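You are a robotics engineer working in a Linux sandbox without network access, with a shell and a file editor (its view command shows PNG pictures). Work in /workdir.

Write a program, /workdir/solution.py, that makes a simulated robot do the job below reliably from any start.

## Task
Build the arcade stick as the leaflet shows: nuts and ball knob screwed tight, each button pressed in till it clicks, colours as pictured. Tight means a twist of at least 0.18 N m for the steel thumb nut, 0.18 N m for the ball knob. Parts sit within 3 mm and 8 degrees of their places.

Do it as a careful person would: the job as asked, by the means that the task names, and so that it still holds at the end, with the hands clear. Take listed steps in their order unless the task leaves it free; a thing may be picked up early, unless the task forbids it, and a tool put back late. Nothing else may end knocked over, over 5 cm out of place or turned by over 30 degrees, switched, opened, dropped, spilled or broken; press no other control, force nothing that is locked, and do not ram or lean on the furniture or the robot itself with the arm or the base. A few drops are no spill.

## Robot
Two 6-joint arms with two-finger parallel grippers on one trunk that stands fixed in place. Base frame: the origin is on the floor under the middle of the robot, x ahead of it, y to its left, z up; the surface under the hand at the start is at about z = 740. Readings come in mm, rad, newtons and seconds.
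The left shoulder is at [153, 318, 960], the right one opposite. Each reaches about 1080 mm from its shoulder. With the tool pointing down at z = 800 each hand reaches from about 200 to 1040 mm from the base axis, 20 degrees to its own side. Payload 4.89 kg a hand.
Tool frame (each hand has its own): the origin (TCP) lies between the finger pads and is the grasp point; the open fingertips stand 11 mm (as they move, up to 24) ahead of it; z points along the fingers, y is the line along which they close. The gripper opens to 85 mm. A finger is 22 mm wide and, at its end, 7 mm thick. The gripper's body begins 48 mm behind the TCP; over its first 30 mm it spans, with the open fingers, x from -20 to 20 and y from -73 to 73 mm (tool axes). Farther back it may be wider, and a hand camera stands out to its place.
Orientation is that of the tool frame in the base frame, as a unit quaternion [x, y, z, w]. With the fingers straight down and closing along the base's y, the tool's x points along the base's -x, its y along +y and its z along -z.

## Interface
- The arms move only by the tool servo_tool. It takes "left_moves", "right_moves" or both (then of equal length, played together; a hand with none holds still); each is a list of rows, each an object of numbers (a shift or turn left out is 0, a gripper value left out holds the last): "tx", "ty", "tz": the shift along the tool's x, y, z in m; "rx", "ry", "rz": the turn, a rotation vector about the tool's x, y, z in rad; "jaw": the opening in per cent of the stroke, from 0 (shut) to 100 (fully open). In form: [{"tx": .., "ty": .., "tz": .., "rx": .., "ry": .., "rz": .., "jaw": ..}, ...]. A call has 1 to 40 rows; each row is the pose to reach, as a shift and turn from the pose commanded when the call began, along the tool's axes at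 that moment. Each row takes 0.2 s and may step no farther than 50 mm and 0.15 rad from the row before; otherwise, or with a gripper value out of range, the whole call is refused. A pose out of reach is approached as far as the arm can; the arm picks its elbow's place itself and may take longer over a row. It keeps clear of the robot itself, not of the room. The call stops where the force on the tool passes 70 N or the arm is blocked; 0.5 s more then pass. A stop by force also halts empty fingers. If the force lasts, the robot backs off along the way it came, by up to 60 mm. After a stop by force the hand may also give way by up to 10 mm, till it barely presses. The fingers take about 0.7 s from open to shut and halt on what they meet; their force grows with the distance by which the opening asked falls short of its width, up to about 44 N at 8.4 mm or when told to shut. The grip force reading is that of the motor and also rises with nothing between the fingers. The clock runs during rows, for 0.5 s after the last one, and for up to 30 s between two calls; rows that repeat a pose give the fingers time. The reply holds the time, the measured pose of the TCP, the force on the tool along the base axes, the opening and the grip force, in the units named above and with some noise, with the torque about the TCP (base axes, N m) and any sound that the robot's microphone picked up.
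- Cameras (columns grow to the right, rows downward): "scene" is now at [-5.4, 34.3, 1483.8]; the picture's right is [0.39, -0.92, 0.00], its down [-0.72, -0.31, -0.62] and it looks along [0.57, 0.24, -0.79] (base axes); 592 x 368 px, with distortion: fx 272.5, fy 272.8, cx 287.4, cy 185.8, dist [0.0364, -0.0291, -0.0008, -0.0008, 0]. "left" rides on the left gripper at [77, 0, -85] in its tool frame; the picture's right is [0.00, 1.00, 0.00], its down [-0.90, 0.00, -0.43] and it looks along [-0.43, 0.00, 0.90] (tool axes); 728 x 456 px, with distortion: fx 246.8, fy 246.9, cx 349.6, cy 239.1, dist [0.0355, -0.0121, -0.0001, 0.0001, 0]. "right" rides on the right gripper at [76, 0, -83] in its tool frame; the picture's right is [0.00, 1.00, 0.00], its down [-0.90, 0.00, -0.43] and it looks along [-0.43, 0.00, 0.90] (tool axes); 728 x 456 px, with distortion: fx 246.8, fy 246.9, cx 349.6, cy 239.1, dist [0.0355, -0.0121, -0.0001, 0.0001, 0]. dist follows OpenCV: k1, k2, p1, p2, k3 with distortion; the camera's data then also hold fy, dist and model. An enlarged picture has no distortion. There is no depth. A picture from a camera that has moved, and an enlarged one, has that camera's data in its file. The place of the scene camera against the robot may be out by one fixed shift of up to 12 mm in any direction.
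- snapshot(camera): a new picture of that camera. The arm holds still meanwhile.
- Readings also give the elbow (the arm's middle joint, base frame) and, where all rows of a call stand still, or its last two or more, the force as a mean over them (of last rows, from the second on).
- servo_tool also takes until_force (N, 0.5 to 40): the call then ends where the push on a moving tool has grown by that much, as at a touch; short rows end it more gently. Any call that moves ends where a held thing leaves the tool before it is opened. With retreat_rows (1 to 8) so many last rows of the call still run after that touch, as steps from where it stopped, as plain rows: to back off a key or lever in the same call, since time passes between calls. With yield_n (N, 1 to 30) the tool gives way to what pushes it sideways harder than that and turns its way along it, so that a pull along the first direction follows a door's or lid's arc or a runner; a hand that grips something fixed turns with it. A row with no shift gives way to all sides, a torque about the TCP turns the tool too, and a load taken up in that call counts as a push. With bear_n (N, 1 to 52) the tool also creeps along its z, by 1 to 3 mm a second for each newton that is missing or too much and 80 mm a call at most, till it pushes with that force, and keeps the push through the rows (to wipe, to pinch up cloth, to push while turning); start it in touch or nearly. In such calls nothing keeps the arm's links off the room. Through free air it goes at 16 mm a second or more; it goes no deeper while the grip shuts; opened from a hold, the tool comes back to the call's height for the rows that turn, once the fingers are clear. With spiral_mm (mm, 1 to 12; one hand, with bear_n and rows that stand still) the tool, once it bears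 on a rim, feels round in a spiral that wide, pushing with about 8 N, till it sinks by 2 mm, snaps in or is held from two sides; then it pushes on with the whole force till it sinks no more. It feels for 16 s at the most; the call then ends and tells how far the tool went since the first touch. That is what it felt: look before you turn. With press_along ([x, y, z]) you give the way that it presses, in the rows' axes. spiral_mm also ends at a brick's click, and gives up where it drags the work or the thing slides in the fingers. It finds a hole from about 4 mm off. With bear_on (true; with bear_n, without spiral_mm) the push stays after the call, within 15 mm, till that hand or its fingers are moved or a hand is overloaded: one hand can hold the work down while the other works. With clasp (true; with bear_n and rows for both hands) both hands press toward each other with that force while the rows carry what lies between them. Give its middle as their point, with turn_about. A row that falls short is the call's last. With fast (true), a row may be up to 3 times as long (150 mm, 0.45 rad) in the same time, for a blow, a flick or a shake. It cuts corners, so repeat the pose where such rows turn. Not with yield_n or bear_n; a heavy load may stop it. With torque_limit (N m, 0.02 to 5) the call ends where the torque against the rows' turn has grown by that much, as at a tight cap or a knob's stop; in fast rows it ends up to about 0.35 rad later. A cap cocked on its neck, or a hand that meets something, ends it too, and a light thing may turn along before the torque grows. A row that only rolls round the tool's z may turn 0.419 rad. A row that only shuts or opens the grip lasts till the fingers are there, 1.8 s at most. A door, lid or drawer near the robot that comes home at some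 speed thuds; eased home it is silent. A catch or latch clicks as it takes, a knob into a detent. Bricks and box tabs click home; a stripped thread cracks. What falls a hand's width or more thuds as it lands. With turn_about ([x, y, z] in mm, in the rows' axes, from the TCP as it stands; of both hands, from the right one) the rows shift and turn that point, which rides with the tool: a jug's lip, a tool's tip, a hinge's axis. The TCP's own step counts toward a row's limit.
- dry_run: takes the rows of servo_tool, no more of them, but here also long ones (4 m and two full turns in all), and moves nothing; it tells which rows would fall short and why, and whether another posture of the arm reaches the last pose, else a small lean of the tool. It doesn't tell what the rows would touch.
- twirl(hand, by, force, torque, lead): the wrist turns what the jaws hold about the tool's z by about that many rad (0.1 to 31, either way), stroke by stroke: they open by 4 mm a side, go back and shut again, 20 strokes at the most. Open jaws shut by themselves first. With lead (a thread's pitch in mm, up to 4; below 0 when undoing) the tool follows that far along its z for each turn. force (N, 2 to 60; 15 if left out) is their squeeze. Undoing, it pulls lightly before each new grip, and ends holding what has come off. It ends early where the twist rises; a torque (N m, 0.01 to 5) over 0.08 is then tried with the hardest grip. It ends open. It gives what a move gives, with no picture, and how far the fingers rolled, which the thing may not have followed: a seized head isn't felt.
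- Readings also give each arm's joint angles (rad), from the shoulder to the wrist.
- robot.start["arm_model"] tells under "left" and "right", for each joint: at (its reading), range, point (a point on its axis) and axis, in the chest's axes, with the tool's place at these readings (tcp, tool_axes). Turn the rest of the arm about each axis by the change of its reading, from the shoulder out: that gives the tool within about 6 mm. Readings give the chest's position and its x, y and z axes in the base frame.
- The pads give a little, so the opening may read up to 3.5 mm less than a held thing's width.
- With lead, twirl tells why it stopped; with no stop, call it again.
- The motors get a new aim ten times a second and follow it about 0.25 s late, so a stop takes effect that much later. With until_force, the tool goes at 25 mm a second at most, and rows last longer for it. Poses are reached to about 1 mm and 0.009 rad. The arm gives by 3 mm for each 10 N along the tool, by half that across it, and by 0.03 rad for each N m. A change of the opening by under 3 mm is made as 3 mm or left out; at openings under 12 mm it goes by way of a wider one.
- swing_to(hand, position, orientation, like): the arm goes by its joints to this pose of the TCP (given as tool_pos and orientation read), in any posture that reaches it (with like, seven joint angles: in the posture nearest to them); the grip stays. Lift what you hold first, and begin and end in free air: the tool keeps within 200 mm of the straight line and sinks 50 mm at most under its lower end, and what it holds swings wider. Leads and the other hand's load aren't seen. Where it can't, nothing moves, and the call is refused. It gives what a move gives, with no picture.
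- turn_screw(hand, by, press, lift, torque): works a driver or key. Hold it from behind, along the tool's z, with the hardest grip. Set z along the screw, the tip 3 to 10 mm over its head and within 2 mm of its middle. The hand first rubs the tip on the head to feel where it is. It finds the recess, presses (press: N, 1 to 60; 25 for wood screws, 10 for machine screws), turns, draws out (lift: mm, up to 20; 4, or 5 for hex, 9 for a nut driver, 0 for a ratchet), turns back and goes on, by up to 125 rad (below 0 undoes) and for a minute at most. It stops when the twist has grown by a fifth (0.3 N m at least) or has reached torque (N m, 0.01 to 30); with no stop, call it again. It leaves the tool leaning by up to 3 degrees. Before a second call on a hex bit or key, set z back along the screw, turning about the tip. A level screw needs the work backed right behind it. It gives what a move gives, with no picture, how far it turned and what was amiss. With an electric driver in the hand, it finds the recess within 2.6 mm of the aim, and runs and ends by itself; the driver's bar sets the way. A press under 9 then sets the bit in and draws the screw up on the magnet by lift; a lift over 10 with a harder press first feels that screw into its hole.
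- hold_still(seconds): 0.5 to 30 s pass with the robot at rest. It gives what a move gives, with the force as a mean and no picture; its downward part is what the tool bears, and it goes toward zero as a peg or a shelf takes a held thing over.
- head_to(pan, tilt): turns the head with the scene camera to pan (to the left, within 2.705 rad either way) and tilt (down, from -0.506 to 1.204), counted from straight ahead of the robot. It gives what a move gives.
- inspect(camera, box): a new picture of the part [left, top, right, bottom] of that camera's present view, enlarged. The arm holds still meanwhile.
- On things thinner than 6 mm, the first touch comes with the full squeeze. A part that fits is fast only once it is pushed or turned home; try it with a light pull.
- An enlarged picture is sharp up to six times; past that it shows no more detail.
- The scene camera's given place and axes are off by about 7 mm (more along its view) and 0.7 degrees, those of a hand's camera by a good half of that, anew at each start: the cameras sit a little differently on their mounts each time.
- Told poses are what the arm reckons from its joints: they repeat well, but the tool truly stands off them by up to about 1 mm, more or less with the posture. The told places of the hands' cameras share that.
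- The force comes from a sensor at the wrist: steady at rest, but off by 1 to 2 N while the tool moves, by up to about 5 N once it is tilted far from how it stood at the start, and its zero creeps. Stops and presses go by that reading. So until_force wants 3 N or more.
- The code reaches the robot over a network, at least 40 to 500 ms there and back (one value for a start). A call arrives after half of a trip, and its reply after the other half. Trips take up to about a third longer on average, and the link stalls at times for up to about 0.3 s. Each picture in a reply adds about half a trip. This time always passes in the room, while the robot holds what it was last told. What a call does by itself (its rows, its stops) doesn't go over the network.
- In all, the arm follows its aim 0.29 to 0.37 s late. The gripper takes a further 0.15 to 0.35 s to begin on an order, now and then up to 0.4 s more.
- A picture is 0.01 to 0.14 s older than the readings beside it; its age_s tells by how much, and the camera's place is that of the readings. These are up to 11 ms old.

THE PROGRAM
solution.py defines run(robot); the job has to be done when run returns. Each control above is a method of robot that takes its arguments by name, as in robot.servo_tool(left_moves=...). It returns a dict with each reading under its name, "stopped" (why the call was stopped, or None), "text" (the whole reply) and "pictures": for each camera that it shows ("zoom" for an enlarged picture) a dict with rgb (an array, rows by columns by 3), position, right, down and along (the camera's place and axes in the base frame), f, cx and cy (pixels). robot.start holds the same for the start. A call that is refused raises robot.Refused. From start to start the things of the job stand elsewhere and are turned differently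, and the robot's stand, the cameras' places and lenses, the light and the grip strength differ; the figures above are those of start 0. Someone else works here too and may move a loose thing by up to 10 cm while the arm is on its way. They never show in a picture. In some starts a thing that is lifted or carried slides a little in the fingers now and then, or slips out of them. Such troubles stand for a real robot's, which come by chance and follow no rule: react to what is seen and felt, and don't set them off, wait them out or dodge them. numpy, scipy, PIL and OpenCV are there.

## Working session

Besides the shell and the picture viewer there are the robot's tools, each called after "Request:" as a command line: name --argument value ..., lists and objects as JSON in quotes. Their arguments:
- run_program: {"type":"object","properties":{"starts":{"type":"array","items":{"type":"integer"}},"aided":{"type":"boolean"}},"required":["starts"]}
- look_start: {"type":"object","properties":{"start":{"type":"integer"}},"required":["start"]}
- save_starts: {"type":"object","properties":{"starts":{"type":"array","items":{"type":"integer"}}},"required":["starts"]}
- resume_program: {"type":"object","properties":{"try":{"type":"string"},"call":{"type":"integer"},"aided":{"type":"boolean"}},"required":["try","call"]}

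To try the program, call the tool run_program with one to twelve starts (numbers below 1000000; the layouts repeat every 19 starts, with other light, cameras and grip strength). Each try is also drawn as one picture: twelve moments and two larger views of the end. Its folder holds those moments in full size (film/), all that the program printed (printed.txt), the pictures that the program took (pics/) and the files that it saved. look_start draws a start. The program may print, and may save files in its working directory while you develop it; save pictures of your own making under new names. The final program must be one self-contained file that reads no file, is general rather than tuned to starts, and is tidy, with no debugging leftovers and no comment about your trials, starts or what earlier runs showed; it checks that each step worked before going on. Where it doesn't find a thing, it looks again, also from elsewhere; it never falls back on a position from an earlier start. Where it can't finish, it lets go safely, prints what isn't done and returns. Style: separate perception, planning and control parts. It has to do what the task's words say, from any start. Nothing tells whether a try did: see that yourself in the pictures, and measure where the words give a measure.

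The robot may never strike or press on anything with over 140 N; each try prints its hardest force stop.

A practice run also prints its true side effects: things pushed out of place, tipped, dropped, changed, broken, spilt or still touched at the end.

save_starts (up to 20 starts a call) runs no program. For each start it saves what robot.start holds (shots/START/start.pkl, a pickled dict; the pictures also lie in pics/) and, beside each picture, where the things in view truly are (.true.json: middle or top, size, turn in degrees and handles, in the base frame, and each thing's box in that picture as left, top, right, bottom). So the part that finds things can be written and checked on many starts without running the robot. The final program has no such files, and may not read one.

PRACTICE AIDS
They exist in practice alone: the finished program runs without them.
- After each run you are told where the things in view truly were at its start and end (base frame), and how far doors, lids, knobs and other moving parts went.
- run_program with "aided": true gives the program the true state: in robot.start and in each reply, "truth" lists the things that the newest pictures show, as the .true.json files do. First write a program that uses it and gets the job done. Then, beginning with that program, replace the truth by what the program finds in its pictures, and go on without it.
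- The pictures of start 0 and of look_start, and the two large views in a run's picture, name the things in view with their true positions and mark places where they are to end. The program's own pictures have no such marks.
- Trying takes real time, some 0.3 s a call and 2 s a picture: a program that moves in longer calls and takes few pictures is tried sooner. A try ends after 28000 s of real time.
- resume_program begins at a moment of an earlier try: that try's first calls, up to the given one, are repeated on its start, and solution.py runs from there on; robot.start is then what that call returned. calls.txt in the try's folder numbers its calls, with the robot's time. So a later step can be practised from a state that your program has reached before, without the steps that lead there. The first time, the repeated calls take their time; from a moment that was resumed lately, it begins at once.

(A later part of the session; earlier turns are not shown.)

```bash
cd /workdir; cat src/50_job.py
```

```text
class Hand:
    """The working arm in the room: it gets about, and takes and puts parts."""

    OPEN = 60.0

    def __init__(self, arm, planner):
        self.arm, self.planner, self.room = arm, planner, planner.room
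        self.load = self.hold = None

    def travel(self, goal, opening=None, tolerance=3.0):
        """Goes to a pose in free air, around what is in the way."""
        widest = self.arm.opening if opening is None else max(opening, self.arm.opening)
        if not self.arm.follow(self.planner.route(self.arm.tool, goal, widest, self.load), opening):
            raise Trouble(self.arm.stopped)
        if not self.arm.is_at(goal, tolerance):
            self.arm.move(goal, tolerance)
        self.check_load()

    def check_load(self):
        if self.load is not None and not self.arm.holds(self.hold.width):
            raise Trouble(f"the {self.load.kind.name} is not between the fingers")

    def take(self, thing, grip):
        """Goes down from the approach pose, grips the part and lifts it."""
        arm = self.arm
        self.travel(along(grip.tool, -APPROACH), grip.opening, 1.0)
        if arm.feel(grip.tool, 5) > 3:
            raise Trouble(f"the fingers met something on their way to the {thing.kind.name}")
        arm.set_opening(grip.hold.width - SQUEEZE)
        self.load, self.hold = gripped(thing, arm.tool, grip.hold), grip.hold
        self.room.loose.remove(thing)
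        self.check_load()
        arm.move(shifted(arm.tool, UP * max(self.room.case[2, 3] + 20 - thing.frame[2, 3], 40)), 5)
        self.check_load()

    def release(self, spare):
        """Opens the fingers, and gives the part as it was let go."""
        thing = Thing(self.load.kind, self.arm.tool @ self.load.frame)
        self.load = None
        self.arm.set_opening(self.hold.width + spare)
        return thing

    def back_off(self, distance=APPROACH):
        self.arm.move(along(self.arm.tool, -distance), 5)

    def put_down(self, tilt):
        """Lays the held part on a free spot of the table, at that tilt."""
        as_held = Thing(self.load.kind, self.arm.tool @ self.load.frame).tilt / DEG
        for tilt, least in ((tilt, Room.GROUND_GIVE), (tilt, -2), (as_held, -4)):
            tool = self.planner.put_down(self.arm.tool, self.load, self.hold, tilt, least=least)
            if tool is not None:
                break
        else:
            raise Lost(f"there is no room to put the {self.load.kind.name} down")
        self.travel(shifted(tool, 45 * UP))
        if self.arm.feel(shifted(tool, 5 * UP), 4) < 2:
            self.arm.feel(shifted(tool, -4 * UP), 3, step=1.0)
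        self.check_load()
        self.room.loose.append(self.release(14))
        self.back_off()


# ======================================================================================================================
# The job: finding out how things stand
# ======================================================================================================================

def park(robot, side):
    """Takes an arm that is not needed out of the way."""
    arm = Arm(robot, side)
    shoulder = np.array(robot.start["arm_model"][side]["point"][0]) + robot.start["chest position"]
    arm.move(pose(shoulder + [340, 90 * np.sign(shoulder[1]), 150], arm.tool[:3, :3]), 10)


def overview(arm, shoulder):
    """Finds the board and the case from high above. Gives the room and the picture."""
    for x, y in ((390, 80), (300, 80), (480, 80), (390, 200), (390, -40)):
        arm.move(pose(shoulder + [x, y, 260], tool_axes(0)), 10, STROKE)
        view = arm.whole_view()
        board, case = find_board(view), find_case(view)
        if board is not None and case is not None:
            return Room(board, case), view
    raise Trouble("the case and the board were not found")


class Scout:
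    """Takes the hand's camera about and keeps the knowledge of the room up to date."""

    NEAR_BOARD, WHOLE_MAT = ((-200, -500), (200, 480)), ((-360, -560), (320, 540))

    def __init__(self, hand):
        self.hand, self.arm, self.planner, self.room = hand, hand.arm, hand.planner, hand.room
        self.misses = []

    def screened(self, view):
        view.screens = [self.room.screen()]
        return view

    def look(self, target, distance, sight=UP, yaw=None):
        self.hand.travel(self.planner.viewpoint(self.arm.tool, target, distance, sight, yaw), None if self.hand.load else Hand.OPEN, 10)
        return self.arm.wide_view()

    def get_acquainted(self, first_view):
        """Measures the camera's place on the hand, the case, the board and the leaflet, and maps the parts."""
        arm, room, views, mounts = self.arm, self.room, [], []
        for yaw, tilt, distance in ((-110, 25, 220), (-60, 0, 280), (-20, 35, 200), (30, 0, 190), (70, 30, 240), (130, 10, 220)):
            views.append(self.look(room.case[:3, 3], distance, heading(yaw * DEG + np.pi, tilt * DEG), yaw * DEG))
            mounts.append(inverse(arm.tool) @ views[-1].told)
        arm.mount = pose(np.mean(mounts, 0)[:3, 3], Rotation.from_matrix(np.array(mounts)[:, :3, :3]).mean().as_matrix())
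        arm.fix, room.case = calibrate(views, room.case)
        for view in [first_view] + views:
            self.screened(view).camera = view.told @ arm.fix
        room.board = refine_board([first_view] + views, room.board)
        room.leaflet = room.board @ pose(Room.LEAFLET_FOOT)
        leaflet_view = self.screened(self.look(apply(room.board, [200, 0, 120]), 330, heading(np.pi, 0.9), 0))
        leaflet = find_leaflet([first_view, leaflet_view], room.leaflet)
        if leaflet is not None:
            room.leaflet, room.leaflet_doubt = leaflet, np.array([2.0, 2.0])
        self.survey(*self.NEAR_BOARD)

    def survey(self, low, high, sight=UP):
        """Maps the parts on a stretch of the table, given from the middle of the board."""
        room = self.room
        x, y = np.meshgrid(np.arange(low[0], high[0] + 1, 20), np.arange(low[1], high[1] + 1, 20))
        cells = apply(room.board, np.stack([x.ravel(), y.ravel(), 0 * x.ravel()], 1))
        cells[:, 2] = room.ground(cells) + 12
        cells = cells[(CASE.distance(apply(inverse(room.case), cells)) > 12) & (room.leaflet_distance(cells) > 8)]
        while len(cells):
            patch = cells[(abs(cells - cells[0]) < (210, 290, 50)).all(1)]
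            target = patch[np.argmin(norm(patch - patch.mean(0)))]
            done = norm(cells - target) < 50
            with suppress(Trouble):
                view = self.screened(self.look(target, 310, sight, yaw=0))
                room.loose = Finder(view, room).revised(room.loose)
                done |= (unit(view.eye - cells)[:, 2] > 0.7) & view.shows(cells, 40)
            cells = cells[~done]

    def examine(self, rough, sight):
        """Has a close look at a thing and what lies around it. Gives the picture's finder and the new sightings."""
        if rough.kind is BALL and rough.tilt > 30 * DEG:
            sight = unit(UP * 0.9 - rough.frame[:3, 2])
        finder = Finder(self.screened(self.look(rough.middle, 270 if rough.kind is LEVER else 220, sight)), self.room)
        known, rough.trust = self.room.loose, 0.0
        self.room.loose = finder.revised(known, near=rough.middle, within=120)
        return finder, [thing for thing in self.room.loose if thing not in known]

    def is_doubtful(self, thing):
        needed = sum(place.kind is thing.kind for place in LEAFLET) - sum(place.kind is thing.kind for place in self.room.fitted)
        return thing.kind is not STAND and (thing.trust < 0.5 or sum(other.kind is thing.kind for other in self.room.loose) > needed)

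    def awkwardness(self, thing, kind):
        return (10 * (thing.kind is not kind) + 2 * sum(norm(thing.middle - miss) < 30 for miss in self.misses)
                + (thing.tilt > 10 * DEG) - thing.trust + norm(thing.middle - self.arm.tool[:3, 3]) / 1000)

    def locate(self, kind):
        """Finds a part of this kind, looking ever wider and from other sides. Gives it with the finder of its close picture."""
        for area, yaw, tilt in ((None, 0, 0), (None, 0, 25), (self.NEAR_BOARD, 90, 20), (self.WHOLE_MAT, 0, 0), (self.WHOLE_MAT, -90, 20)):
            sight, examined = heading(yaw * DEG + np.pi, tilt * DEG), []
            if area is not None:
                self.survey(*area, sight)
            while True:
                candidates = [thing for thing in self.room.loose if (thing.kind is kind or self.is_doubtful(thing))
                              and all(norm(thing.middle - point) > 15 for point in examined)]
                if not candidates:
                    break
                rough = min(candidates, key=lambda thing: self.awkwardness(thing, kind))
                examined.append(rough.middle)
                with suppress(Trouble):
                    finder, sightings = self.examine(rough, sight)
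                    for thing in sightings:
                        if thing.kind is kind and norm(thing.middle - rough.middle) < 30:
                            return thing, finder
        raise Lost(f"no {kind.name} was found")

    def second_look(self, thing, finder):
        """Checks a part from where the hand is now, and puts the result in the map."""
        view = self.screened(self.arm.close_view(thing.middle, 85 if thing.kind is LEVER else 60))
        seen = confirm(thing, [finder, Finder(view, self.room)])
        if seen is None:
            raise Trouble(f"the {thing.kind.name} is not as it was seen")
        self.room.loose[self.room.loose.index(thing)] = seen
        if seen.kind is not thing.kind:
            raise Trouble(f"what looked like a {thing.kind.name} is a {seen.kind.name}")
        return seen

    def masked(self, view, but=None):
        """The picture without what the held part and the fitted parts cover."""
        view, load = copy.copy(view), self.hand.load
        solids = [(place.kind.shape, self.room.case @ place.frame) for place in self.room.fitted if place.kind is not but]
        for shape, frame in solids + ([(load.kind.shape, view.tool @ load.frame)] if load else []):
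            view.blind = view.blind | view.covered_by(shape, frame, 1.5)
        return view

    def track_case(self, view):
        """Brings the case's pose up to date, and tells whether the picture shows it where it was."""
        views = [self.masked(view)]
        case = fit(CASE, self.room.case, views, (4, 2.5, 1.5, 1, 0.7), (2, 2, 1), (0.005, 0.005, 0.01), self.room.case[:3, :3])
        if support_of(CASE, case, views) < 0.45:
            return False
        self.room.case = case
        return True

    def find_case_again(self):
        for distance, yaw in ((400, 0), (420, 90), (420, -90)):
            self.look(self.room.case[:3, 3], distance, yaw=yaw * DEG)
            view = self.arm.whole_view()
            self.room.case = next(case for case in (find_case(view), self.room.case) if case is not None)
            if self.track_case(view):
                return
        raise Lost("the case is not where it was")

    def measure(self, place, view):
        """How a picture shows a part that should sit in its place: its pose in the panel's frame, or None."""
        case, shape, views = self.room.case, place.kind.shape, [self.masked(view, place.kind)]
        frame = fit(shape, case @ place.frame, views, (2, 1.2, 0.7, 0.5), (0.6, 0.6, 0.1), (0.002, 0.002, 0.02), case[:3, :3])
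        return inverse(case) @ frame if support_of(shape, frame, views) > 0.3 else None


# ======================================================================================================================
# The job: building the stick
# ======================================================================================================================

class Builder:
    """Fits the parts one by one."""

    HOVER, THREAD, TORQUE, TRIES = 35.0, 6.0, 0.3, 6

    def __init__(self, hand, scout):
        self.hand, self.scout, self.arm, self.planner, self.room = hand, scout, hand.arm, hand.planner, hand.room

    def add(self, place):
        """Fetches a part, sets it in its place and makes it fast; starts afresh when a step goes wrong."""
        for _ in range(self.TRIES):
            try:
                self.fetch(place)
                aimed = self.set_in(place)
                break
            except Trouble as trouble:
                print(f"{place.kind.name}: {trouble}")
                self.recover()
        else:
            raise Lost(f"the {place.kind.name} could not be set in its place")
        if place.kind in BUTTONS:
            self.press_home(aimed)
        elif place.kind in (NUT, BALL):
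            self.screw_tight(aimed)
        self.room.fitted.append(place)
        self.hand.back_off(35)

    def fetch(self, place):
        """Ends with a part in the fingers that can go in that place. One that lies badly is set upright first."""
        for _ in range(5):
            thing, finder = self.scout.locate(place.kind)
            self.scout.misses.append(thing.middle)
            grip = self.planner.pick(self.arm.tool, thing, place)
            self.hand.travel(along(grip.tool, -APPROACH), grip.opening)
            thing = self.scout.second_look(thing, finder)
            grip = self.planner.pick(self.arm.tool, thing, place)
            self.hand.take(thing, grip)
            self.scout.misses.pop()
            if thing.kind is WASHER and thing.frame[2, 3] > BOARD_Z + STAND_TOP / 2:
                self.room.loose.append(Thing(STAND, shifted(thing.frame, -STAND_TOP * UP), trust=1.0))
            if grip.put_tilt is None:
                return
            self.hand.put_down(grip.put_tilt)
        raise Trouble("it does not stay upright")

    def foot_height(self, tool):
        return (inverse(self.room.case) @ tool @ self.hand.load.frame)[2, 3]

    def seat(self, place, height=None, keep_yaw=True):
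        """The tool pose that has the held part over its place: with its foot at that height, or else as deep as it can go."""
        tool = self.planner.seat(self.arm.tool, self.hand.load, self.hand.hold, place, keep_yaw)
        if tool is None:
            raise Trouble("it cannot be set in as it is held")
        return tool if height is None else shifted(tool, self.room.case[:3, 2] * (height - self.foot_height(tool)))

    def aim(self, place):
        """Hovers over the place and measures both it and the held part in one picture. Gives the place as it truly is."""
        hand, scout = self.hand, self.scout
        for _ in range(3):
            hand.travel(self.seat(place, place.entry + self.HOVER, False))
            hand.load = fit_in_fingers(hand.load, self.arm.close_view(apply(self.arm.tool, hand.load.middle), 1.3 * place.kind.shape.radius + 15))
            view = self.arm.wide_view()
            if scout.track_case(view):
                lever = scout.measure(LEAFLET[0], view) if place.kind in (SLEEVE, WASHER, BALL) else None
                return place if lever is None else replace(place, x=lever[0, 3], y=lever[1, 3])
            scout.find_case_again()
        raise Trouble("its place was not seen")

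    def set_in(self, place):
        """Lowers the held part into its place and lets go. Gives the place as it truly is."""
        arm, hand = self.arm, self.hand
        for _ in range(2):
            aimed = self.aim(place)
            goal, normal = self.seat(aimed), self.room.case[:3, 2]
            arm.move(shifted(goal, normal * (place.entry + 4 - self.foot_height(goal))), 0.3)
            arm.feel(goal, 10, step=1.5)
            hand.check_load()
            if self.foot_height(arm.tool) > place.caught:
                arm.bear(10, -normal, spiral_mm=4)
                hand.check_load()
            height = self.foot_height(arm.tool)
            if height < place.caught:
                hand.release(RELEASE)
                return aimed
            arm.move(shifted(arm.tool, normal * (place.entry + 20 - height)))
        raise Trouble("it did not go into its place")

    def in_line(self, place, height):
        """The tool pose on the axis of a place, turned as the tool is now, with the TCP at that height over the panel."""
        rotation = turn(swing(self.arm.tool[:3, 2], -self.room.case[:3, 2])) @ self.arm.tool[:3, :3]
        return pose(apply(self.room.case, (place.x, place.y, height)), rotation)

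    def touch(self, place):
        """Feels for the top of a part on the case with the shut fingertips. Tells how far it stands over its seat."""
        arm, top = self.arm, place.z + place.kind.shape.height + fingertip(0)
        arm.move(self.in_line(place, top + 16))
        arm.set_opening(0)
        if arm.feel(self.in_line(place, top + 5), 4, step=3) < 1.5:
            arm.feel(self.in_line(place, top - 4), 4, step=1)
        return apply(inverse(self.room.case), arm.tool[:3, 3])[2] - top

    def press_home(self, place):
        """Presses a button in till it clicks."""
        clicks = self.arm.clicks
        if self.touch(place) < -2.5:
            raise Lost(f"the {place.kind.name} is not in its hole")
        for force in (25, 35, 44, 52):
            self.arm.bear(force, -self.room.case[:3, 2])
            if self.arm.clicks > clicks:
                return
        raise Lost(f"the {place.kind.name} did not click")

    def screw_tight(self, place):
        """Turns a nut or the ball down its thread till it sits on its seat and takes the torque."""
        arm, hold, left = self.arm, place.kind.holds[0], self.THREAD
        for _ in range(6):
            arm.move(self.in_line(place, place.z + left + hold.height - hold.depth + 1.5 + fingertip(hold.width)), 0.4)
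            gone, tight = arm.twirl(31, self.TORQUE)
            left = max(left - gone, 0)
            if tight:
                left = self.touch(place)
                if left < 2.5:
                    return
                self.hand.back_off(8)
                arm.set_opening(hold.width + 10)
        raise Lost(f"the {place.kind.name} is not tight")

    def recover(self):
        """Gets the hand clear and empty after a step that went wrong."""
        hand, arm = self.hand, self.arm
        if hand.load is not None and not arm.holds(hand.hold.width):
            thing = hand.release(14)
            self.room.loose.append(Thing(thing.kind, level([*thing.middle[:2], self.room.ground(thing.middle)])))
        if self.planner.clearance([arm.tool], arm.opening, hand.load, margin=-1)[0] < 15:
            with suppress(Trouble):
                hand.back_off() if hand.load is None else arm.move(shifted(arm.tool, APPROACH * UP), 5)
        while hand.load is not None:
            try:
                hand.put_down(0)
            except Trouble as trouble:
                print(trouble)
                if hand.load is not None and arm.holds(hand.hold.width):
                    raise Lost(f"the {hand.load.kind.name} could not be put down") from trouble
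                self.recover()


def run(robot):
    park(robot, "right")
    arm = Arm(robot, "left")
    kinematics = Kinematics(robot.start["arm_model"]["left"], np.array(robot.start["chest position"]))
    room, view = overview(arm, kinematics.shoulder)
    hand = Hand(arm, Planner(kinematics, room))
    scout = Scout(hand)
    scout.get_acquainted(view)
    builder = Builder(hand, scout)
    for place in LEAFLET:
        builder.add(place)
    hand.back_off(60)
```

```bash
cd /workdir; cat dev.py; cat devsrc/record.py; ls devsrc tmp runs; cat fake.py
```

```text
import glob,pickle,sys,time
import numpy as np
np.set_printoptions(precision=2,suppress=True,linewidth=170)
for _f in sorted(glob.glob('/workdir/src/*.py')): exec(compile(open(_f).read(),_f,'exec'))
def overlay(view,items,crop=None):
    im=(255*(view.rgb/255.)**0.7).astype('u1').copy()
    for shape,frame in items:
        P,_=visible_outline(shape,frame,view)
        for q in view.project(P): cv2.circle(im,tuple(int(round(x*4)) for x in q),5,(255,0,255),-1,cv2.LINE_AA,2)
    return im
def sheet(ims,out='/workdir/tmp/a.png',cols=3,w=500):
    h=int(w*456/728); cells=[]
    for im in ims:
        s=min(w/im.shape[1],h/im.shape[0]); r=cv2.resize(im,(int(im.shape[1]*s),int(im.shape[0]*s)),interpolation=cv2.INTER_AREA)
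        c=np.zeros((h,w,3),'u1'); c[:r.shape[0],:r.shape[1]]=r if r.ndim==3 else r[...,None]; cells.append(c)
    while len(cells)%cols: cells.append(cells[0]*0)
    cv2.imwrite(out,np.vstack([np.hstack(cells[i:i+cols]) for i in range(0,len(cells),cols)])[...,::-1])
def label(im,text,at=(4,20),s=0.6):
    cv2.putText(im,text,(int(at[0]),int(at[1])),0,s,(0,0,0),3); cv2.putText(im,text,(int(at[0]),int(at[1])),0,s,(255,255,0),1); return im
def undistorted(p):
    K=np.array([[p['f'],0,p['cx']],[0,p['fy'],p['cy']],[0,0,1]]); q=dict(p); q['rgb']=cv2.undistort(p['rgb'],K,np.array(p['dist'])); return q
KN={'lever unit':LEVER,'shaft sleeve':SLEEVE,'dust washer':WASHER,'steel thumb nut':NUT,'ball knob':BALL,'small white button':WHITE,'blue arcade button':BLUE,'red arcade button':RED,'yellow arcade button':YELLOW,'green arcade button':GREEN}
KN.update({k.name:k for k in KINDS})
KN['something']=UNKNOWN; KN['washer stand']=STAND
def unplain(t): return t and Thing(KN[t[0]],t[1],t[2],0,t[3] if len(t)>3 else 0)
class Run:
    def __init__(s,name):
        s.name=name; s.rec=pickle.load(open(f'/workdir/runs/{name}/rec.pkl','rb')); s.meta=s.rec['views']
        s.files=sorted(glob.glob(f'/workdir/runs/{name}/pics/*_zoom.png'),key=lambda f:int(f.split('/')[-1].split('_')[0]))[-len(s.meta):]
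    def view(s,i,final=False):
        m=s.meta[i]; c=s.meta[-1] if final else m; T=m['told']
        v=View(dict(position=T[:3,3],right=T[:3,0],down=T[:3,1],along=T[:3,2],f=m['f'],cx=m['centre'][0],cy=m['centre'][1],rgb=cv2.imread(s.files[i])[...,::-1].copy()),c['mount'],c['fix'],m['opening'])
        v.meta=m; return v
    def room(s,i):
        r=s.meta[i]['room']; room=Room(r['board'],r['case']); room.loose=[unplain(t) for t in r['loose']]; room.fitted=[LEAFLET[k] for k in r['fitted']]
        if 'leaflet' in r: room.leaflet,room.leaflet_doubt=r['leaflet'],r['doubt']
        return room
    def load(s,i): return unplain(s.meta[i]['room']['load'])
    def called(s,name): return [i for i,m in enumerate(s.meta) if name in m['caller']]
    def tagged(s,t): return [i for i,m in enumerate(s.meta) if m['tag'].startswith(t)]
R10=[f'010_start{s}' for s in (0,2,5,7,8,10,11,12,13,15,16,17)]

def room10(r):
    """refined room for run 010 recordings"""
    import os
    f=f'/workdir/tmp/room_{r.name}.pkl'
    if not os.path.exists(f):
        case=r.meta[-1]['room']['case']; V=[r.view(i,True) for i in range(7)]
        for w in V: w.screens=[(case,CASE.box-[[0,0,15],[0,0,1]])]
        b=refine_board(V,r.meta[-1]['room']['board']); l=find_leaflet([V[0],r.view(7,True)],Room(b,case).leaflet); print(r.name,Room(b,case).on_board(l[:3,3]),yaw_of(l)/DEG)
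        pickle.dump((b,case,l),open(f,'wb'))
    b,case,l=pickle.load(open(f,'rb')); room=Room(b,case); room.leaflet=l; room.leaflet_doubt=np.array([2.,2.]); return room


# ---------------- development recorder ----------------
import pickle, time, traceback, functools
np.set_printoptions(precision=1, suppress=True, linewidth=170)
REC = dict(views=[], calls=[], tag='', truth=None, clock=0, log=[], hand=None)
class Spy:
    def __init__(s, robot): s._r = robot; s.start = robot.start; s.Refused = robot.Refused; REC['truth'] = robot.start.get('truth')
    def __getattr__(s, name):
        def call(**kw):
            r = getattr(s._r, name)(**kw)
            if r.get('truth') is not None: REC['truth'] = r['truth']
            REC['clock'] = r.get('clock', REC['clock'])
            REC['calls'].append((name, kw, {k: v for k, v in r.items() if k not in ('pictures', 'truth')}))
            for line in r['text'].splitlines():
                if line.startswith('heard') or 'left the' in line: log('   ', line[:150])
            return r
        return call
def plain(t): return None if t is None else (t.kind.name, t.frame, t.score, t.trust)
def snapshot():
    h = REC['hand']
    if h is None: return None
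    room = h.room
    return dict(board=room.board, case=room.case, leaflet=room.leaflet, doubt=room.leaflet_doubt, loose=[plain(t) for t in room.loose], load=plain(h.load),
                fitted=[LEAFLET.index(p) for p in room.fitted])
_picture = Arm.picture
def picture(self, *a):
    v = _picture(self, *a); v.index = len(REC['views'])
    REC['views'].append(dict(tag=REC['tag'], told=v.told, tool=self.tool, mount=self.mount, fix=self.fix, f=v.f, centre=v.centre, opening=v.opening,
        truth=REC['truth'], clock=REC['clock'], call=len(REC['calls']), caller=[f.name for f in traceback.extract_stack()[:-1] if f.name != 'traced'][-6:], room=snapshot()))
    return v
Arm.picture = picture
def dump():
    pickle.dump({k: v for k, v in REC.items() if k != 'hand'}, open('rec.pkl', 'wb')); open('log.txt', 'w').write('\n'.join(REC['log']))
def log(*a):
    REC['log'].append('[%d s c%d p%d] ' % (REC['clock'], len(REC['calls']), len(REC['views'])) + ' '.join(map(str, a)))
_print = print
def print(*a):
    log('PRINT', *a); _print(REC['log'][-1][:200])
def show(x):
    if isinstance(x, Thing): return f'<{x.kind.name} {x.middle} t{x.tilt / DEG:.0f} s{x.score:.2f} tr{x.trust:.2f}>'
    if isinstance(x, Place): return f'<place {x.kind.name} {x.x:.2f} {x.y:.2f}>'
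    if isinstance(x, Grip): return f'<grip w{x.hold.width} o{x.opening:.0f} lean{angle(x.tool[:3, 2], -UP) / DEG:.0f} c{x.cost:.1f} put{x.put_tilt}>'
    if isinstance(x, Kind): return x.name
    if isinstance(x, np.ndarray): return str(x[:3, 3]) if x.shape == (4, 4) else str(x)
    if isinstance(x, (tuple, list)): return '(' + ' '.join(show(y) for y in x) + ')'
    if isinstance(x, float): return f'{x:.2f}'
    return str(x) if isinstance(x, (int, str, bool, np.bool_, type(None))) else '.'
def trace(owner, name, extra=lambda *a: ''):
    f = globals()[name] if owner is None else getattr(owner, name)
    def traced(*a, **k):
        t = time.process_time()
        try: r = f(*a, **k)
        except Exception as e: log(name, show(a[owner is not None:]), 'RAISED', repr(e)[:200]); raise
        log(name, show(a[owner is not None:]), k or '', '->', show(r), extra(*a), 'cpu %.1f' % (time.process_time() - t) if time.process_time() - t > 1 else ''); return r
    globals().__setitem__(name, traced) if owner is None else setattr(owner, name, traced)
def armstate(arm, *a): return f'at {arm.tool[:3, 3]} F{arm.force} w{arm.opening} q{arm.twist:.2f} {(arm.stopped or "")[:90]} ' + ' '.join(l for l in REC['calls'][-1][2]['text'].splitlines() if l.split(':')[0] in ('fingers rolled', 'strokes') or 'touch' in l)
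for _n in ('feel', 'bear', 'twirl', 'set_opening'): trace(Arm, _n, armstate)
for _n in ('examine', 'locate', 'second_look', 'measure', 'find_case_again'): trace(Scout, _n)
trace(Scout, 'survey', lambda s, *a: ' '.join(f'{k.name[:5]}{sum(t.kind is k for t in s.room.loose)}' for k in KINDS + (UNKNOWN,)))
trace(Scout, 'track_case', lambda s, v: f'{np.round(s.room.case[:3, 3], 2).tolist()} yaw {yaw_of(s.room.case) / DEG:.2f} tilt {angle(s.room.case[:3, 2], UP) / DEG:.2f} sup {support_of(CASE, s.room.case, [s.masked(v)]):.2f}')
trace(Planner, 'pick'); trace(Hand, 'put_down'); trace(None, 'fit_in_fingers')
for _n in ('set_in', 'recover', 'touch'): trace(Builder, _n)
_init = Hand.__init__
def init(self, *a): _init(self, *a); REC['hand'] = self
Hand.__init__ = init
_add = Builder.add
def add(self, place): REC['tag'] = '%d %s' % (LEAFLET.index(place), place.kind.name); log('=====', REC['tag']); _add(self, place); dump()
Builder.add = add
_run = run
def run(robot):
    try: _run(Spy(robot))
    except Exception as e: log(traceback.format_exc()); print('FAILED', repr(e))
    finally: print('end', len(REC['hand'].room.fitted) if REC['hand'] else None); dump()
devsrc:
collect.py
record.py

runs:
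002_start0
003_start2
003_start8
004_start0
005_start15
005_start2
005_start7
005_start8
006_start2
007_start2
008_start2
009_start2
010_start0
010_start10
010_start11
010_start12
010_start13
010_start15
010_start16
010_start17
010_start2
010_start5
010_start7
010_start8
011_start1
011_start2
011_start4
012_start0
012_start1
012_start10
012_start11
012_start12
012_start2
012_start3
012_start5
012_start6
012_start7
012_start8
012_start9

tmp:
a.png
b.png
b1.py
b2.py
ba.py
bad.pkl
boards.pkl
dims.py
e1.py
e2.py
f1.py
g.py
g1.py
h.py
l1.py
m0.png
m1.png
m2.png
m3.png
map_010_start0.pkl
map_010_start10.pkl
map_010_start11.pkl
map_010_start12.pkl
map_010_start13.pkl
map_010_start15.pkl
map_010_start16.pkl
map_010_start17.pkl
map_010_start2.pkl
map_010_start5.pkl
map_010_start7.pkl
map_010_start8.pkl
p1.py
p2.py
q1.py
q2.py
q3.py
q4.py
q5.py
r.py
room_010_start0.pkl
room_010_start10.pkl
room_010_start11.pkl
room_010_start12.pkl
room_010_start13.pkl
room_010_start15.pkl
room_010_start16.pkl
room_010_start17.pkl
room_010_start2.pkl
room_010_start5.pkl
room_010_start7.pkl
room_010_start8.pkl
t1.py
v1.py
v2.py
w1.py
"""kinematic stand-in for the robot, to catch plain errors before a real try"""
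import pickle,numpy as np
from scipy.spatial.transform import Rotation as Rot
class Fake:
    class Refused(Exception): pass
    def __init__(s,start):
        s.start=pickle.load(open(f'/workdir/shots/{start}/start.pkl','rb')); s.r={k:v for k,v in s.start.items() if k!='pictures'}; s.t=0; s.n=0
        from tools_truth import things
        s.start['truth']=s.r['truth']=things(start)
        p=s.start['pictures']['left']; R=Rot.from_quat(s.r['left_orientation']).as_matrix()
        s.cp=R.T@(p['position']-s.r['left_tool_pos']); s.cR=R.T@np.stack([p['right'],p['down'],p['along']],1)
    def servo_tool(s,**kw):
        for side in('left','right'):
            rows=kw.get(side+'_moves')
            if not rows: continue
            assert 1<=len(rows)<=40
            a=np.array([[r.get(k,0) for k in('tx','ty','tz','rx','ry','rz')] for r in rows]); d=np.diff(np.vstack([np.zeros(6),a]),axis=0)
            assert np.linalg.norm(d[:,:3],axis=1).max()<=0.05,d
            if abs(a[:,:5]).max()>0: assert np.linalg.norm(d[:,3:],axis=1).max()<=0.15,np.linalg.norm(d[:,3:],axis=1)
            R=Rot.from_quat(s.r[side+'_orientation']); s.r[side+'_tool_pos']=list(s.r[side+'_tool_pos']+R.apply(a[-1,:3]*1000)); s.r[side+'_orientation']=list((R*Rot.from_rotvec(a[-1,3:])).as_quat())
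            for r in rows:
                if 'jaw' in r: s.r[side+'_grip_width']=r['jaw']*.85
            s.t+=0.2*len(rows)+1
        s.r['clock']=s.t; s.n+=1
        return dict(s.r)
    def inspect(s,camera,box):
        R=Rot.from_quat(s.r['left_orientation']).as_matrix(); p=s.start['pictures']['left']; k=728/(box[2]-box[0]); A=R@s.cR
        assert 0<=box[0]<box[2]<=728 and 0<=box[1]<box[3]<=456,box
        return dict(stopped=None,text='',pictures=dict(zoom=dict(rgb=np.zeros((455,728,3),'u1'),position=s.r['left_tool_pos']+R@s.cp,right=A[:,0],down=A[:,1],along=A[:,2],f=p['f']*k,cx=(p['cx']-box[0])*k,cy=(p['cy']-box[1])*k)))
```

```bash
cd /workdir; cut -c1-210 runs/012_start2/log.txt | head -120; ls runs/012_start2
```

```text
[74 s c34 p16] survey ((-200 -500) (200 480))  -> None lever1 thumb2 shaft1 dust 1 ball 1 white3 blue 2 red b2 yello2 green2 somet0 cpu 13.7
[74 s c34 p16] ===== 0 lever unit
[77 s c36 p17] examine (<lever unit [752.9 714.7 781.8] t0 s0.70 tr0.00> [-0.  0.  1.])  -> (. (<lever unit [753.4 715.3 781.9] t0 s0.75 tr0.73>))  
[77 s c36 p17] locate (lever unit)  -> (<lever unit [753.4 715.3 781.9] t0 s0.75 tr0.73> .)  
[77 s c36 p17] pick ([792.2 715.3 964. ] <lever unit [753.4 715.3 781.9] t0 s0.75 tr0.73> <place lever unit -92.00 -5.00>)  -> <grip w9.8 o26 lean0 c0.1 putNone>  
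[80 s c38 p18] second_look (<lever unit [753.4 715.3 781.9] t0 s0.75 tr0.73> .)  -> <lever unit [753.2 715.3 780.6] t0 s0.66 tr0.73>  cpu 1.1
[80 s c38 p18] pick ([753.7 715.3 864. ] <lever unit [753.2 715.3 780.6] t0 s0.66 tr0.73> <place lever unit -92.00 -5.00>)  -> <grip w9.8 o26 lean0 c0.0 putNone>  
[86 s c40 p18] feel ([753.2 715.3 812.8] 5)  -> 0.96 at [752.5 715.1 812.2] F[0.  0.3 0. ] w26.4 q-0.50   
[88 s c41 p18] set_opening (4.80)  -> None at [752.7 714.6 812.2] F[-0.7  1.   0.4] w8.8 q-0.50   
[93 s c44 p19] fit_in_fingers (<lever unit [-0.7  0.  31.6] t180 s0.00 tr0.00> .)  -> <lever unit [-0.2  0.  31.6] t179 s0.65 tr0.00>  
[93 s c45 p20] track_case (.)  -> True [610.97, 393.42, 800.57] yaw -90.24 tilt 0.08 sup 0.94 
[100 s c49 p20] feel ([606.4 485.6 834.2] 10) {'step': 1.5} -> 25.26 at [606.5 486.2 859.5] F[-0.3  0.2 -2.1] w8.8 q1.20 stopped in row 9 (left hand): the force on the tool changed by as much as was asked; the 
[108 s c50 p20] bear (10 [ 0. -0. -1.]) {'spiral_mm': 4} -> None at [606.  484.8 833.8] F[-0.1  0.8 -1.7] w8.8 q1.21 stopped in row 10 (left hand): it sank and bears again, or is held from two sides; the com th
[109 s c51 p20] set_opening (15.80)  -> None at [606.  484.9 834.1] F[-0.1  0.2  0.3] w16.0 q1.21   
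[109 s c51 p20] set_in (<place lever unit -92.00 -5.00>)  -> <place lever unit -92.00 -5.00>  
[110 s c52 p20] ===== 1 thumb nut
[113 s c54 p21] examine (<thumb nut [583.3 772.1 759.3] t0 s0.81 tr0.00> [-0.  0.  1.])  -> (. (<ball knob [498.8 729.  766.6] t0 s0.89 tr0.91> <thumb nut [583.3 772.3 759.3] t0 s0.81 tr0.82> <shaft sleeve [633
[113 s c54 p21] locate (thumb nut)  -> (<thumb nut [583.3 772.3 759.3] t0 s0.81 tr0.82> .)  
[113 s c54 p21] pick ([560.  811.8 891.8] <thumb nut [583.3 772.3 759.3] t0 s0.81 tr0.82> <place thumb nut -92.00 -51.00>)  -> <grip w25.5 o42 lean0 c0.1 putNone>  
[116 s c56 p22] second_look (<thumb nut [583.3 772.3 759.3] t0 s0.81 tr0.82> .)  -> <thumb nut [583.3 772.3 759.2] t0 s0.74 tr0.82>  
[116 s c56 p22] pick ([582.7 772.5 830.7] <thumb nut [583.3 772.3 759.2] t0 s0.74 tr0.82> <place thumb nut -92.00 -51.00>)  -> <grip w25.5 o42 lean0 c0.0 putNone>  
[122 s c58 p22] feel ([583.3 772.3 780.7] 5)  -> 0.22 at [583.2 772.4 780.5] F[-0.2  0.   0.4] w42.0 q1.28   
[124 s c59 p22] set_opening (20.50)  -> None at [583.  772.3 780.4] F[-0.5  0.   0.4] w25.6 q1.28   
[128 s c62 p23] fit_in_fingers (<thumb nut [ 0.   0.  21.2] t180 s0.00 tr0.00> .)  -> <thumb nut [ 1.3  0.1 19.9] t180 s0.66 tr0.00>  
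[128 s c63 p24] track_case (.)  -> True [610.67, 393.43, 800.9] yaw -90.26 tilt 0.08 sup 0.97 
[136 s c67 p24] feel ([559.6 486.8 832.2] 10) {'step': 1.5} -> 8.13 at [559.8 486.4 840.3] F[-0.1  0.   1.1] w25.2 q1.70 stopped in row 11 (left hand): the force on the tool changed by as much as was asked; the
[137 s c68 p24] set_opening (31.50)  -> None at [559.7 486.3 840.3] F[-0.3  0.3  0.1] w31.6 q1.70   
[137 s c68 p24] set_in (<place thumb nut -92.00 -51.00>)  -> <place thumb nut -92.00 -51.00>  
[211 s c72 p24] twirl (31 0.30)  -> (3.19 False) at [559.5 485.8 837.8] F[ 0.   0.  -0.1] w38.0 q-2.67  fingers rolled: 20.071 strokes: 7 
[280 s c76 p24] twirl (31 0.30)  -> (2.50 False) at [559.8 485.9 836.2] F[0.3 0.4 0. ] w38.0 q-2.66  fingers rolled: 15.708 strokes: 6 
[309 s c80 p24] twirl (31 0.30)  -> (0.29 True) at [560.2 485.8 836.3] F[0.3 0.2 0.1] w38.0 q-0.77 the twist at the wrist rose to the torque asked for fingers rolled: 1.798 strokes: 3 
[312 s c82 p24] set_opening (0)  -> None at [559.9 485.7 860.3] F[ 0.1  0.2 -0.5] w0.0 q-0.77   
[314 s c83 p24] feel ([560.1 485.7 848.9] 4) {'step': 3} -> 0.36 at [560.  485.5 848.6] F[0.3 0.4 0.2] w0.0 q-0.76   
[316 s c84 p24] feel ([560.1 485.7 839.9] 4) {'step': 1} -> 5.14 at [560.  485.5 845. ] F[0.1 0.4 0.4] w0.0 q-0.77 stopped in row 7 (left hand): the force on the tool changed by as much as was asked; the c  
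[316 s c84 p24] touch (<place thumb nut -92.00 -51.00>)  -> 1.13  
[317 s c85 p24] ===== 2 thumb nut
[319 s c87 p25] examine (<thumb nut [479.1 532.4 752.1] t56 s0.76 tr0.00> [-0.  0.  1.])  -> (. (<thumb nut [479.8 533.1 751.7] t53 s0.76 tr0.67>))  
[319 s c87 p25] locate (thumb nut)  -> (<thumb nut [479.8 533.1 751.7] t53 s0.76 tr0.67> .)  
[319 s c87 p25] pick ([522.5 515.9 884.9] <thumb nut [479.8 533.1 751.7] t53 s0.76 tr0.67> <place thumb nut -92.00 41.00>)  -> <grip w25.5 o42 lean25 c1.7 put0>  
[324 s c89 p26] second_look (<thumb nut [479.8 533.1 751.7] t53 s0.76 tr0.67> .)  -> <thumb nut [480.4 532.1 751.4] t54 s0.70 tr0.67>  
[324 s c89 p26] pick ([448.9 527.3 818.2] <thumb nut [480.4 532.1 751.4] t54 s0.70 tr0.67> <place thumb nut -92.00 41.00>)  -> <grip w25.5 o42 lean24 c1.7 put0>  cpu 1.0
[331 s c91 p26] feel ([470.9 528.2 772. ] 5)  -> 0.27 at [470.7 528.2 772.2] F[ 0.2 -0.2  0.5] w41.6 q-0.23   
[334 s c92 p26] set_opening (20.50)  -> None at [470.7 528.2 772.2] F[ 0.2 -0.4  0.3] w25.2 q-0.23   
[341 s c95 p26] feel ([389.1 757.6 773.1] 4)  -> 0.28 at [389.1 757.8 772.9] F[-0.3  1.1 -0.1] w25.2 q-0.26   
[344 s c96 p26] feel ([389.1 757.6 764.1] 3) {'step': 1.0} -> 3.80 at [389.3 757.7 767.9] F[-0.3  1.1  0.8] w25.2 q-0.27 stopped in row 8 (left hand): the force on the tool changed by as much as was asked; the 
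[345 s c97 p26] set_opening (39.50)  -> None at [389.3 757.7 767.9] F[-0.4  1.2  0.4] w39.6 q-0.27   
[347 s c98 p26] put_down (0)  -> None  
[349 s c100 p27] examine (<thumb nut [381.2 750.8 747.2] t0 s0.00 tr0.00> [-0.  0.  1.])  -> (. (<thumb nut [381.4 750.3 747.4] t0 s0.79 tr0.80>))  
[349 s c100 p27] locate (thumb nut)  -> (<thumb nut [381.4 750.3 747.4] t0 s0.79 tr0.80> .)  
[349 s c100 p27] pick ([416.2 780.6 880. ] <thumb nut [381.4 750.3 747.4] t0 s0.79 tr0.80> <place thumb nut -92.00 41.00>)  -> <grip w25.5 o42 lean0 c0.1 putNone>  
[352 s c102 p28] second_look (<thumb nut [381.4 750.3 747.4] t0 s0.79 tr0.80> .)  -> <thumb nut [381.4 750.4 747.3] t0 s0.80 tr0.80>  
[352 s c102 p28] pick ([381.2 750.6 819.4] <thumb nut [381.4 750.4 747.3] t0 s0.80 tr0.80> <place thumb nut -92.00 41.00>)  -> <grip w25.5 o42 lean0 c0.0 putNone>  
[358 s c105 p28] feel ([381.4 750.4 768.8] 5)  -> 0.27 at [381.4 750.6 769. ] F[0.4 0.5 0.6] w41.6 q-0.30   
[361 s c106 p28] set_opening (20.50)  -> None at [381.4 750.5 769.1] F[0.3 0.3 0.3] w25.6 q-0.31   
[365 s c109 p29] fit_in_fingers (<thumb nut [ 0.1 -0.  21.8] t180 s0.00 tr0.00> .)  -> <thumb nut [ 0.4 -0.2 21.2] t180 s0.60 tr0.00>  
[365 s c110 p30] track_case (.)  -> True [610.31, 393.48, 800.72] yaw -90.22 tilt 0.19 sup 0.97 
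[372 s c114 p30] feel ([651.6 485.7 833.2] 10) {'step': 1.5} -> 7.66 at [651.4 485.8 840.9] F[0.2 0.2 1. ] w25.2 q0.70 stopped in row 11 (left hand): the force on the tool changed by as much as was asked; the  
[374 s c115 p30] set_opening (31.50)  -> None at [652.4 485.9 840.8] F[ 0.1 -0.1  0.1] w31.6 q0.71   
[374 s c115 p30] set_in (<place thumb nut -92.00 41.00>)  -> <place thumb nut -92.00 41.00>  
[444 s c118 p30] twirl (31 0.30)  -> (3.03 False) at [652.3 486.1 838. ] F[ 0.   0.3 -0.1] w38.0 q-2.60  fingers rolled: 19.024 strokes: 7 
[514 s c122 p30] twirl (31 0.30)  -> (2.50 False) at [651.6 485.8 836.6] F[0.2 0.2 0.3] w38.0 q-2.60  fingers rolled: 15.708 strokes: 6 
[554 s c125 p30] twirl (31 0.30)  -> (0.63 True) at [651.9 485.8 835.5] F[0.  0.4 0. ] w38.4 q0.31 the twist at the wrist rose to the torque asked for fingers rolled: 3.962 strokes: 4 
[557 s c127 p30] set_opening (0)  -> None at [651.3 485.8 859.7] F[-0.1  0.1 -0.1] w0.0 q0.31   
[558 s c128 p30] feel ([651.6 485.5 848.6] 4) {'step': 3} -> 0.30 at [651.4 485.7 848.7] F[0.1 0.3 0.3] w0.0 q0.31   
[561 s c129 p30] feel ([651.6 485.4 839.6] 4) {'step': 1} -> 5.18 at [651.7 485.6 844.8] F[0.2 0.4 1.1] w0.0 q0.31 stopped in row 8 (left hand): the force on the tool changed by as much as was asked; the c  
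[561 s c129 p30] touch (<place thumb nut -92.00 41.00>)  -> 1.17  
[562 s c130 p30] ===== 3 shaft sleeve
[564 s c132 p31] examine (<shaft sleeve [633.2 802.7 754.6] t0 s0.92 tr0.00> [-0.  0.  1.])  -> (. (<shaft sleeve [633.2 802.7 754.7] t0 s0.88 tr0.89>))  
[564 s c132 p31] locate (shaft sleeve)  -> (<shaft sleeve [633.2 802.7 754.7] t0 s0.88 tr0.89> .)  
[564 s c132 p31] pick ([650.7 845.1 887.3] <shaft sleeve [633.2 802.7 754.7] t0 s0.88 tr0.89> <place shaft sleeve -92.00 -5.00>)  -> <grip w14.7 o31 lean0 c0.2 putNone>  
[567 s c134 p32] second_look (<shaft sleeve [633.2 802.7 754.7] t0 s0.88 tr0.89> .)  -> <shaft sleeve [633.3 802.7 754.6] t0 s0.87 tr0.89>  
[567 s c134 p32] pick ([633.8 802.2 830.7] <shaft sleeve [633.3 802.7 754.6] t0 s0.87 tr0.89> <place shaft sleeve -92.00 -5.00>)  -> <grip w14.7 o31 lean0 c0.1 putNone>  
[573 s c136 p32] feel ([633.3 802.7 780.5] 5)  -> 1.09 at [633.8 801.7 780.5] F[-0.1  0.4  0.4] w30.4 q0.79   
[575 s c137 p32] set_opening (9.70)  -> None at [633.8 801.8 780.6] F[-0.1  0.4  0.7] w14.8 q0.79   
[579 s c140 p33] fit_in_fingers (<shaft sleeve [-0.9  0.  26. ] t180 s0.00 tr0.00> .)  -> <shaft sleeve [-1.3  0.2 26.3] t179 s0.79 tr0.00>  
[579 s c141 p34] track_case (.)  -> True [610.8, 393.2, 800.89] yaw -90.24 tilt 0.10 sup 0.94 
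[579 s c141 p34] measure (<place lever unit -92.00 -5.00> .)  -> [-91.7  -4.9 -27.8]  
[590 s c145 p34] feel ([606.4 484.  846. ] 10) {'step': 1.5} -> 0.48 at [606.3 483.9 846.5] F[0.6 0.1 0.6] w14.8 q1.20   
[592 s c146 p34] set_opening (20.70)  -> None at [606.3 483.9 846.5] F[0.5 0.3 0.4] w20.8 q1.20   
[592 s c146 p34] set_in (<place shaft sleeve -92.00 -5.00>)  -> <place shaft sleeve -91.70 -4.88>  
[593 s c147 p34] ===== 4 dust washer
[595 s c149 p35] examine (<dust washer [620.4 668.  765.5] t0 s0.90 tr0.00> [-0.  0.  1.])  -> (. (<dust washer [620.5 668.  765.4] t0 s0.89 tr0.90>))  
[595 s c149 p35] locate (dust washer)  -> (<dust washer [620.5 668.  765.4] t0 s0.89 tr0.90> .)  
[595 s c149 p35] pick ([596.7 708.5 897.4] <dust washer [620.5 668.  765.4] t0 s0.89 tr0.90> <place dust washer -92.00 -5.00>)  -> <grip w40 o56 lean0 c0.1 putNone>  
[598 s c151 p36] second_look (<dust washer [620.5 668.  765.4] t0 s0.89 tr0.90> .)  -> <dust washer [621.5 667.9 764.8] t0 s0.88 tr0.90>  
[598 s c151 p36] pick ([620.4 668.2 834.5] <dust washer [621.5 667.9 764.8] t0 s0.88 tr0.90> <place dust washer -92.00 -5.00>)  -> <grip w40 o56 lean0 c0.0 putNone>  
[604 s c153 p36] feel ([621.5 667.9 783.4] 5)  -> 0.54 at [621.2 667.6 783.1] F[-0.2  0.2  0.4] w56.8 q1.45   
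[606 s c154 p36] set_opening (35.00)  -> None at [621.1 667.5 783.1] F[0.  0.2 0.3] w40.0 q1.45   
[610 s c157 p37] fit_in_fingers (<dust washer [-0.2  0.  18.3] t180 s0.00 tr0.00> .)  -> <dust washer [-0.6  0.1 18.9] t180 s0.82 tr0.00>  
[610 s c158 p38] track_case (.)  -> True [610.9, 393.18, 800.7] yaw -90.23 tilt 0.03 sup 0.97 
[610 s c158 p38] measure (<place lever unit -92.00 -5.00> .)  -> [-91.9  -4.7 -27.8]  
[619 s c161 p38] feel ([606.9 484.7 831.2] 10) {'step': 1.5} -> 0.10 at [606.9 484.6 831.2] F[-0.1  0.3  0.4] w40.0 q1.99   
[621 s c162 p38] set_opening (46.00)  -> None at [606.9 484.5 831.2] F[0.3 0.5 0.4] w45.6 q1.99   
[621 s c162 p38] set_in (<place dust washer -92.00 -5.00>)  -> <place dust washer -91.90 -4.75>  
[623 s c163 p38] ===== 5 ball knob
[625 s c165 p39] examine (<ball knob [498.8 729.  766.6] t0 s0.89 tr0.00> [-0.  0.  1.])  -> (. (<ball knob [498.5 728.5 766.6] t0 s0.85 tr0.86>))  
[625 s c165 p39] locate (ball knob)  -> (<ball knob [498.5 728.5 766.6] t0 s0.85 tr0.86> .)  
[625 s c165 p39] pick ([452.6 740.7 899.6] <ball knob [498.5 728.5 766.6] t0 s0.85 tr0.86> <place ball knob -92.00 -5.00>)  -> <grip w34.6 o51 lean0 c0.1 putNone>  
[627 s c167 p40] second_look (<ball knob [498.5 728.5 766.6] t0 s0.85 tr0.86> .)  -> <ball knob [498.7 728.3 766.1] t0 s0.85 tr0.86>  
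[627 s c167 p40] pick ([499.2 728.5 831.9] <ball knob [498.7 728.3 766.1] t0 s0.85 tr0.86> <place ball knob -92.00 -5.00>)  -> <grip w34.6 o51 lean0 c0.0 putNone>  
[633 s c169 p40] feel ([498.7 728.3 781.3] 5)  -> 0.50 at [498.4 728.1 780.9] F[-0.6  0.5  0.4] w50.8 q2.01   
[635 s c170 p40] set_opening (29.60)  -> None at [498.4 728.1 781. ] F[-0.5  0.6  0.5] w34.4 q2.01   
[640 s c173 p41] fit_in_fingers (<ball knob [ 0.2 -0.  14.9] t180 s0.00 tr0.00> .)  -> <ball knob [-0.2  0.1 14.9] t180 s0.93 tr0.00>  
[640 s c174 p42] track_case (.)  -> True [610.72, 393.26, 800.85] yaw -90.21 tilt 0.06 sup 0.95 
[640 s c174 p42] measure (<place lever unit -92.00 -5.00> .)  -> [-91.6  -4.9 -27.8]  
[648 s c178 p42] feel ([606.1 484.6 864.2] 10) {'step': 1.5} -> 6.24 at [605.8 485.1 870.4] F[-0.1  0.2  0.8] w34.0 q1.20 stopped in row 10 (left hand): the force on the tool changed by as much as was asked; th
[649 s c179 p42] set_opening (40.60)  -> None at [605.8 485.1 870.4] F[0.  0.4 0.1] w41.2 q1.20   
[649 s c179 p42] set_in (<place ball knob -92.00 -5.00>)  -> <place ball knob -91.58 -4.94>  
[723 s c182 p42] twirl (31 0.30)  -> (3.11 False) at [606.6 485.9 869.6] F[ 0.   0.2 -0.2] w50.8 q-2.62  fingers rolled: 19.548 strokes: 7 
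[792 s c184 p42] twirl (31 0.30)  -> (2.50 False) at [606.4 485.4 867.7] F[0.1 0.1 0. ] w50.4 q-2.62  fingers rolled: 15.708 strokes: 6 
[822 s c188 p42] twirl (31 0.30)  -> (0.35 True) at [605.9 485.9 866.8] F[0.7 0.2 0.1] w50.4 q-1.17 the twist at the wrist rose to the torque asked for fingers rolled: 2.217 strokes: 3 
[825 s c190 p42] set_opening (0)  -> None at [605.8 484.5 907. ] F[ 0.   0.3 -0.7] w0.0 q-1.17   
[827 s c191 p42] feel ([606.1 484.8 895.9] 4) {'step': 3} -> 0.22 at [606.1 484.6 895.8] F[ 0.3  0.2 -0.3] w0.0 q-1.17   
[829 s c192 p42] feel ([606.1 484.8 886.9] 4) {'step': 1} -> 4.98 at [606.3 484.7 891.9] F[ 0.1 -0.1  0.8] w0.0 q-1.17 stopped in row 8 (left hand): the force on the tool changed by as much as was asked; the c 
[829 s c192 p42] touch (<place ball knob -91.58 -4.94>)  -> 0.97  
[830 s c193 p42] ===== 6 white button
[833 s c195 p43] examine (<white button [585.8 180.  766.5] t0 s0.87 tr0.00> [-0.  0.  1.])  -> (. (<red button [528.4 212.5 766.3] t0 s0.82 tr0.85> <green button [518.9 104.3 766.5] t0 s0.83 tr0.82> <yellow bu
[833 s c195 p43] locate (white button)  -> (<white button [585.9 179.5 766.6] t0 s0.93 tr0.94> .)  
[833 s c195 p43] pick ([597. 135. 901.] <white button [585.9 179.5 766.6] t0 s0.93 tr0.94> <place white button 37.00 66.00>)  -> <grip w27.2 o43 lean0 c0.1 putNone>  
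[836 s c197 p44] second_look (<white button [585.9 179.5 766.6] t0 s0.93 tr0.94> .)  -> <white button [586.1 179.7 765.9] t0 s0.80 tr0.94>  
calls.txt
film
film.png
log.txt
pics
printed.txt
rec.pkl
solution.py
```

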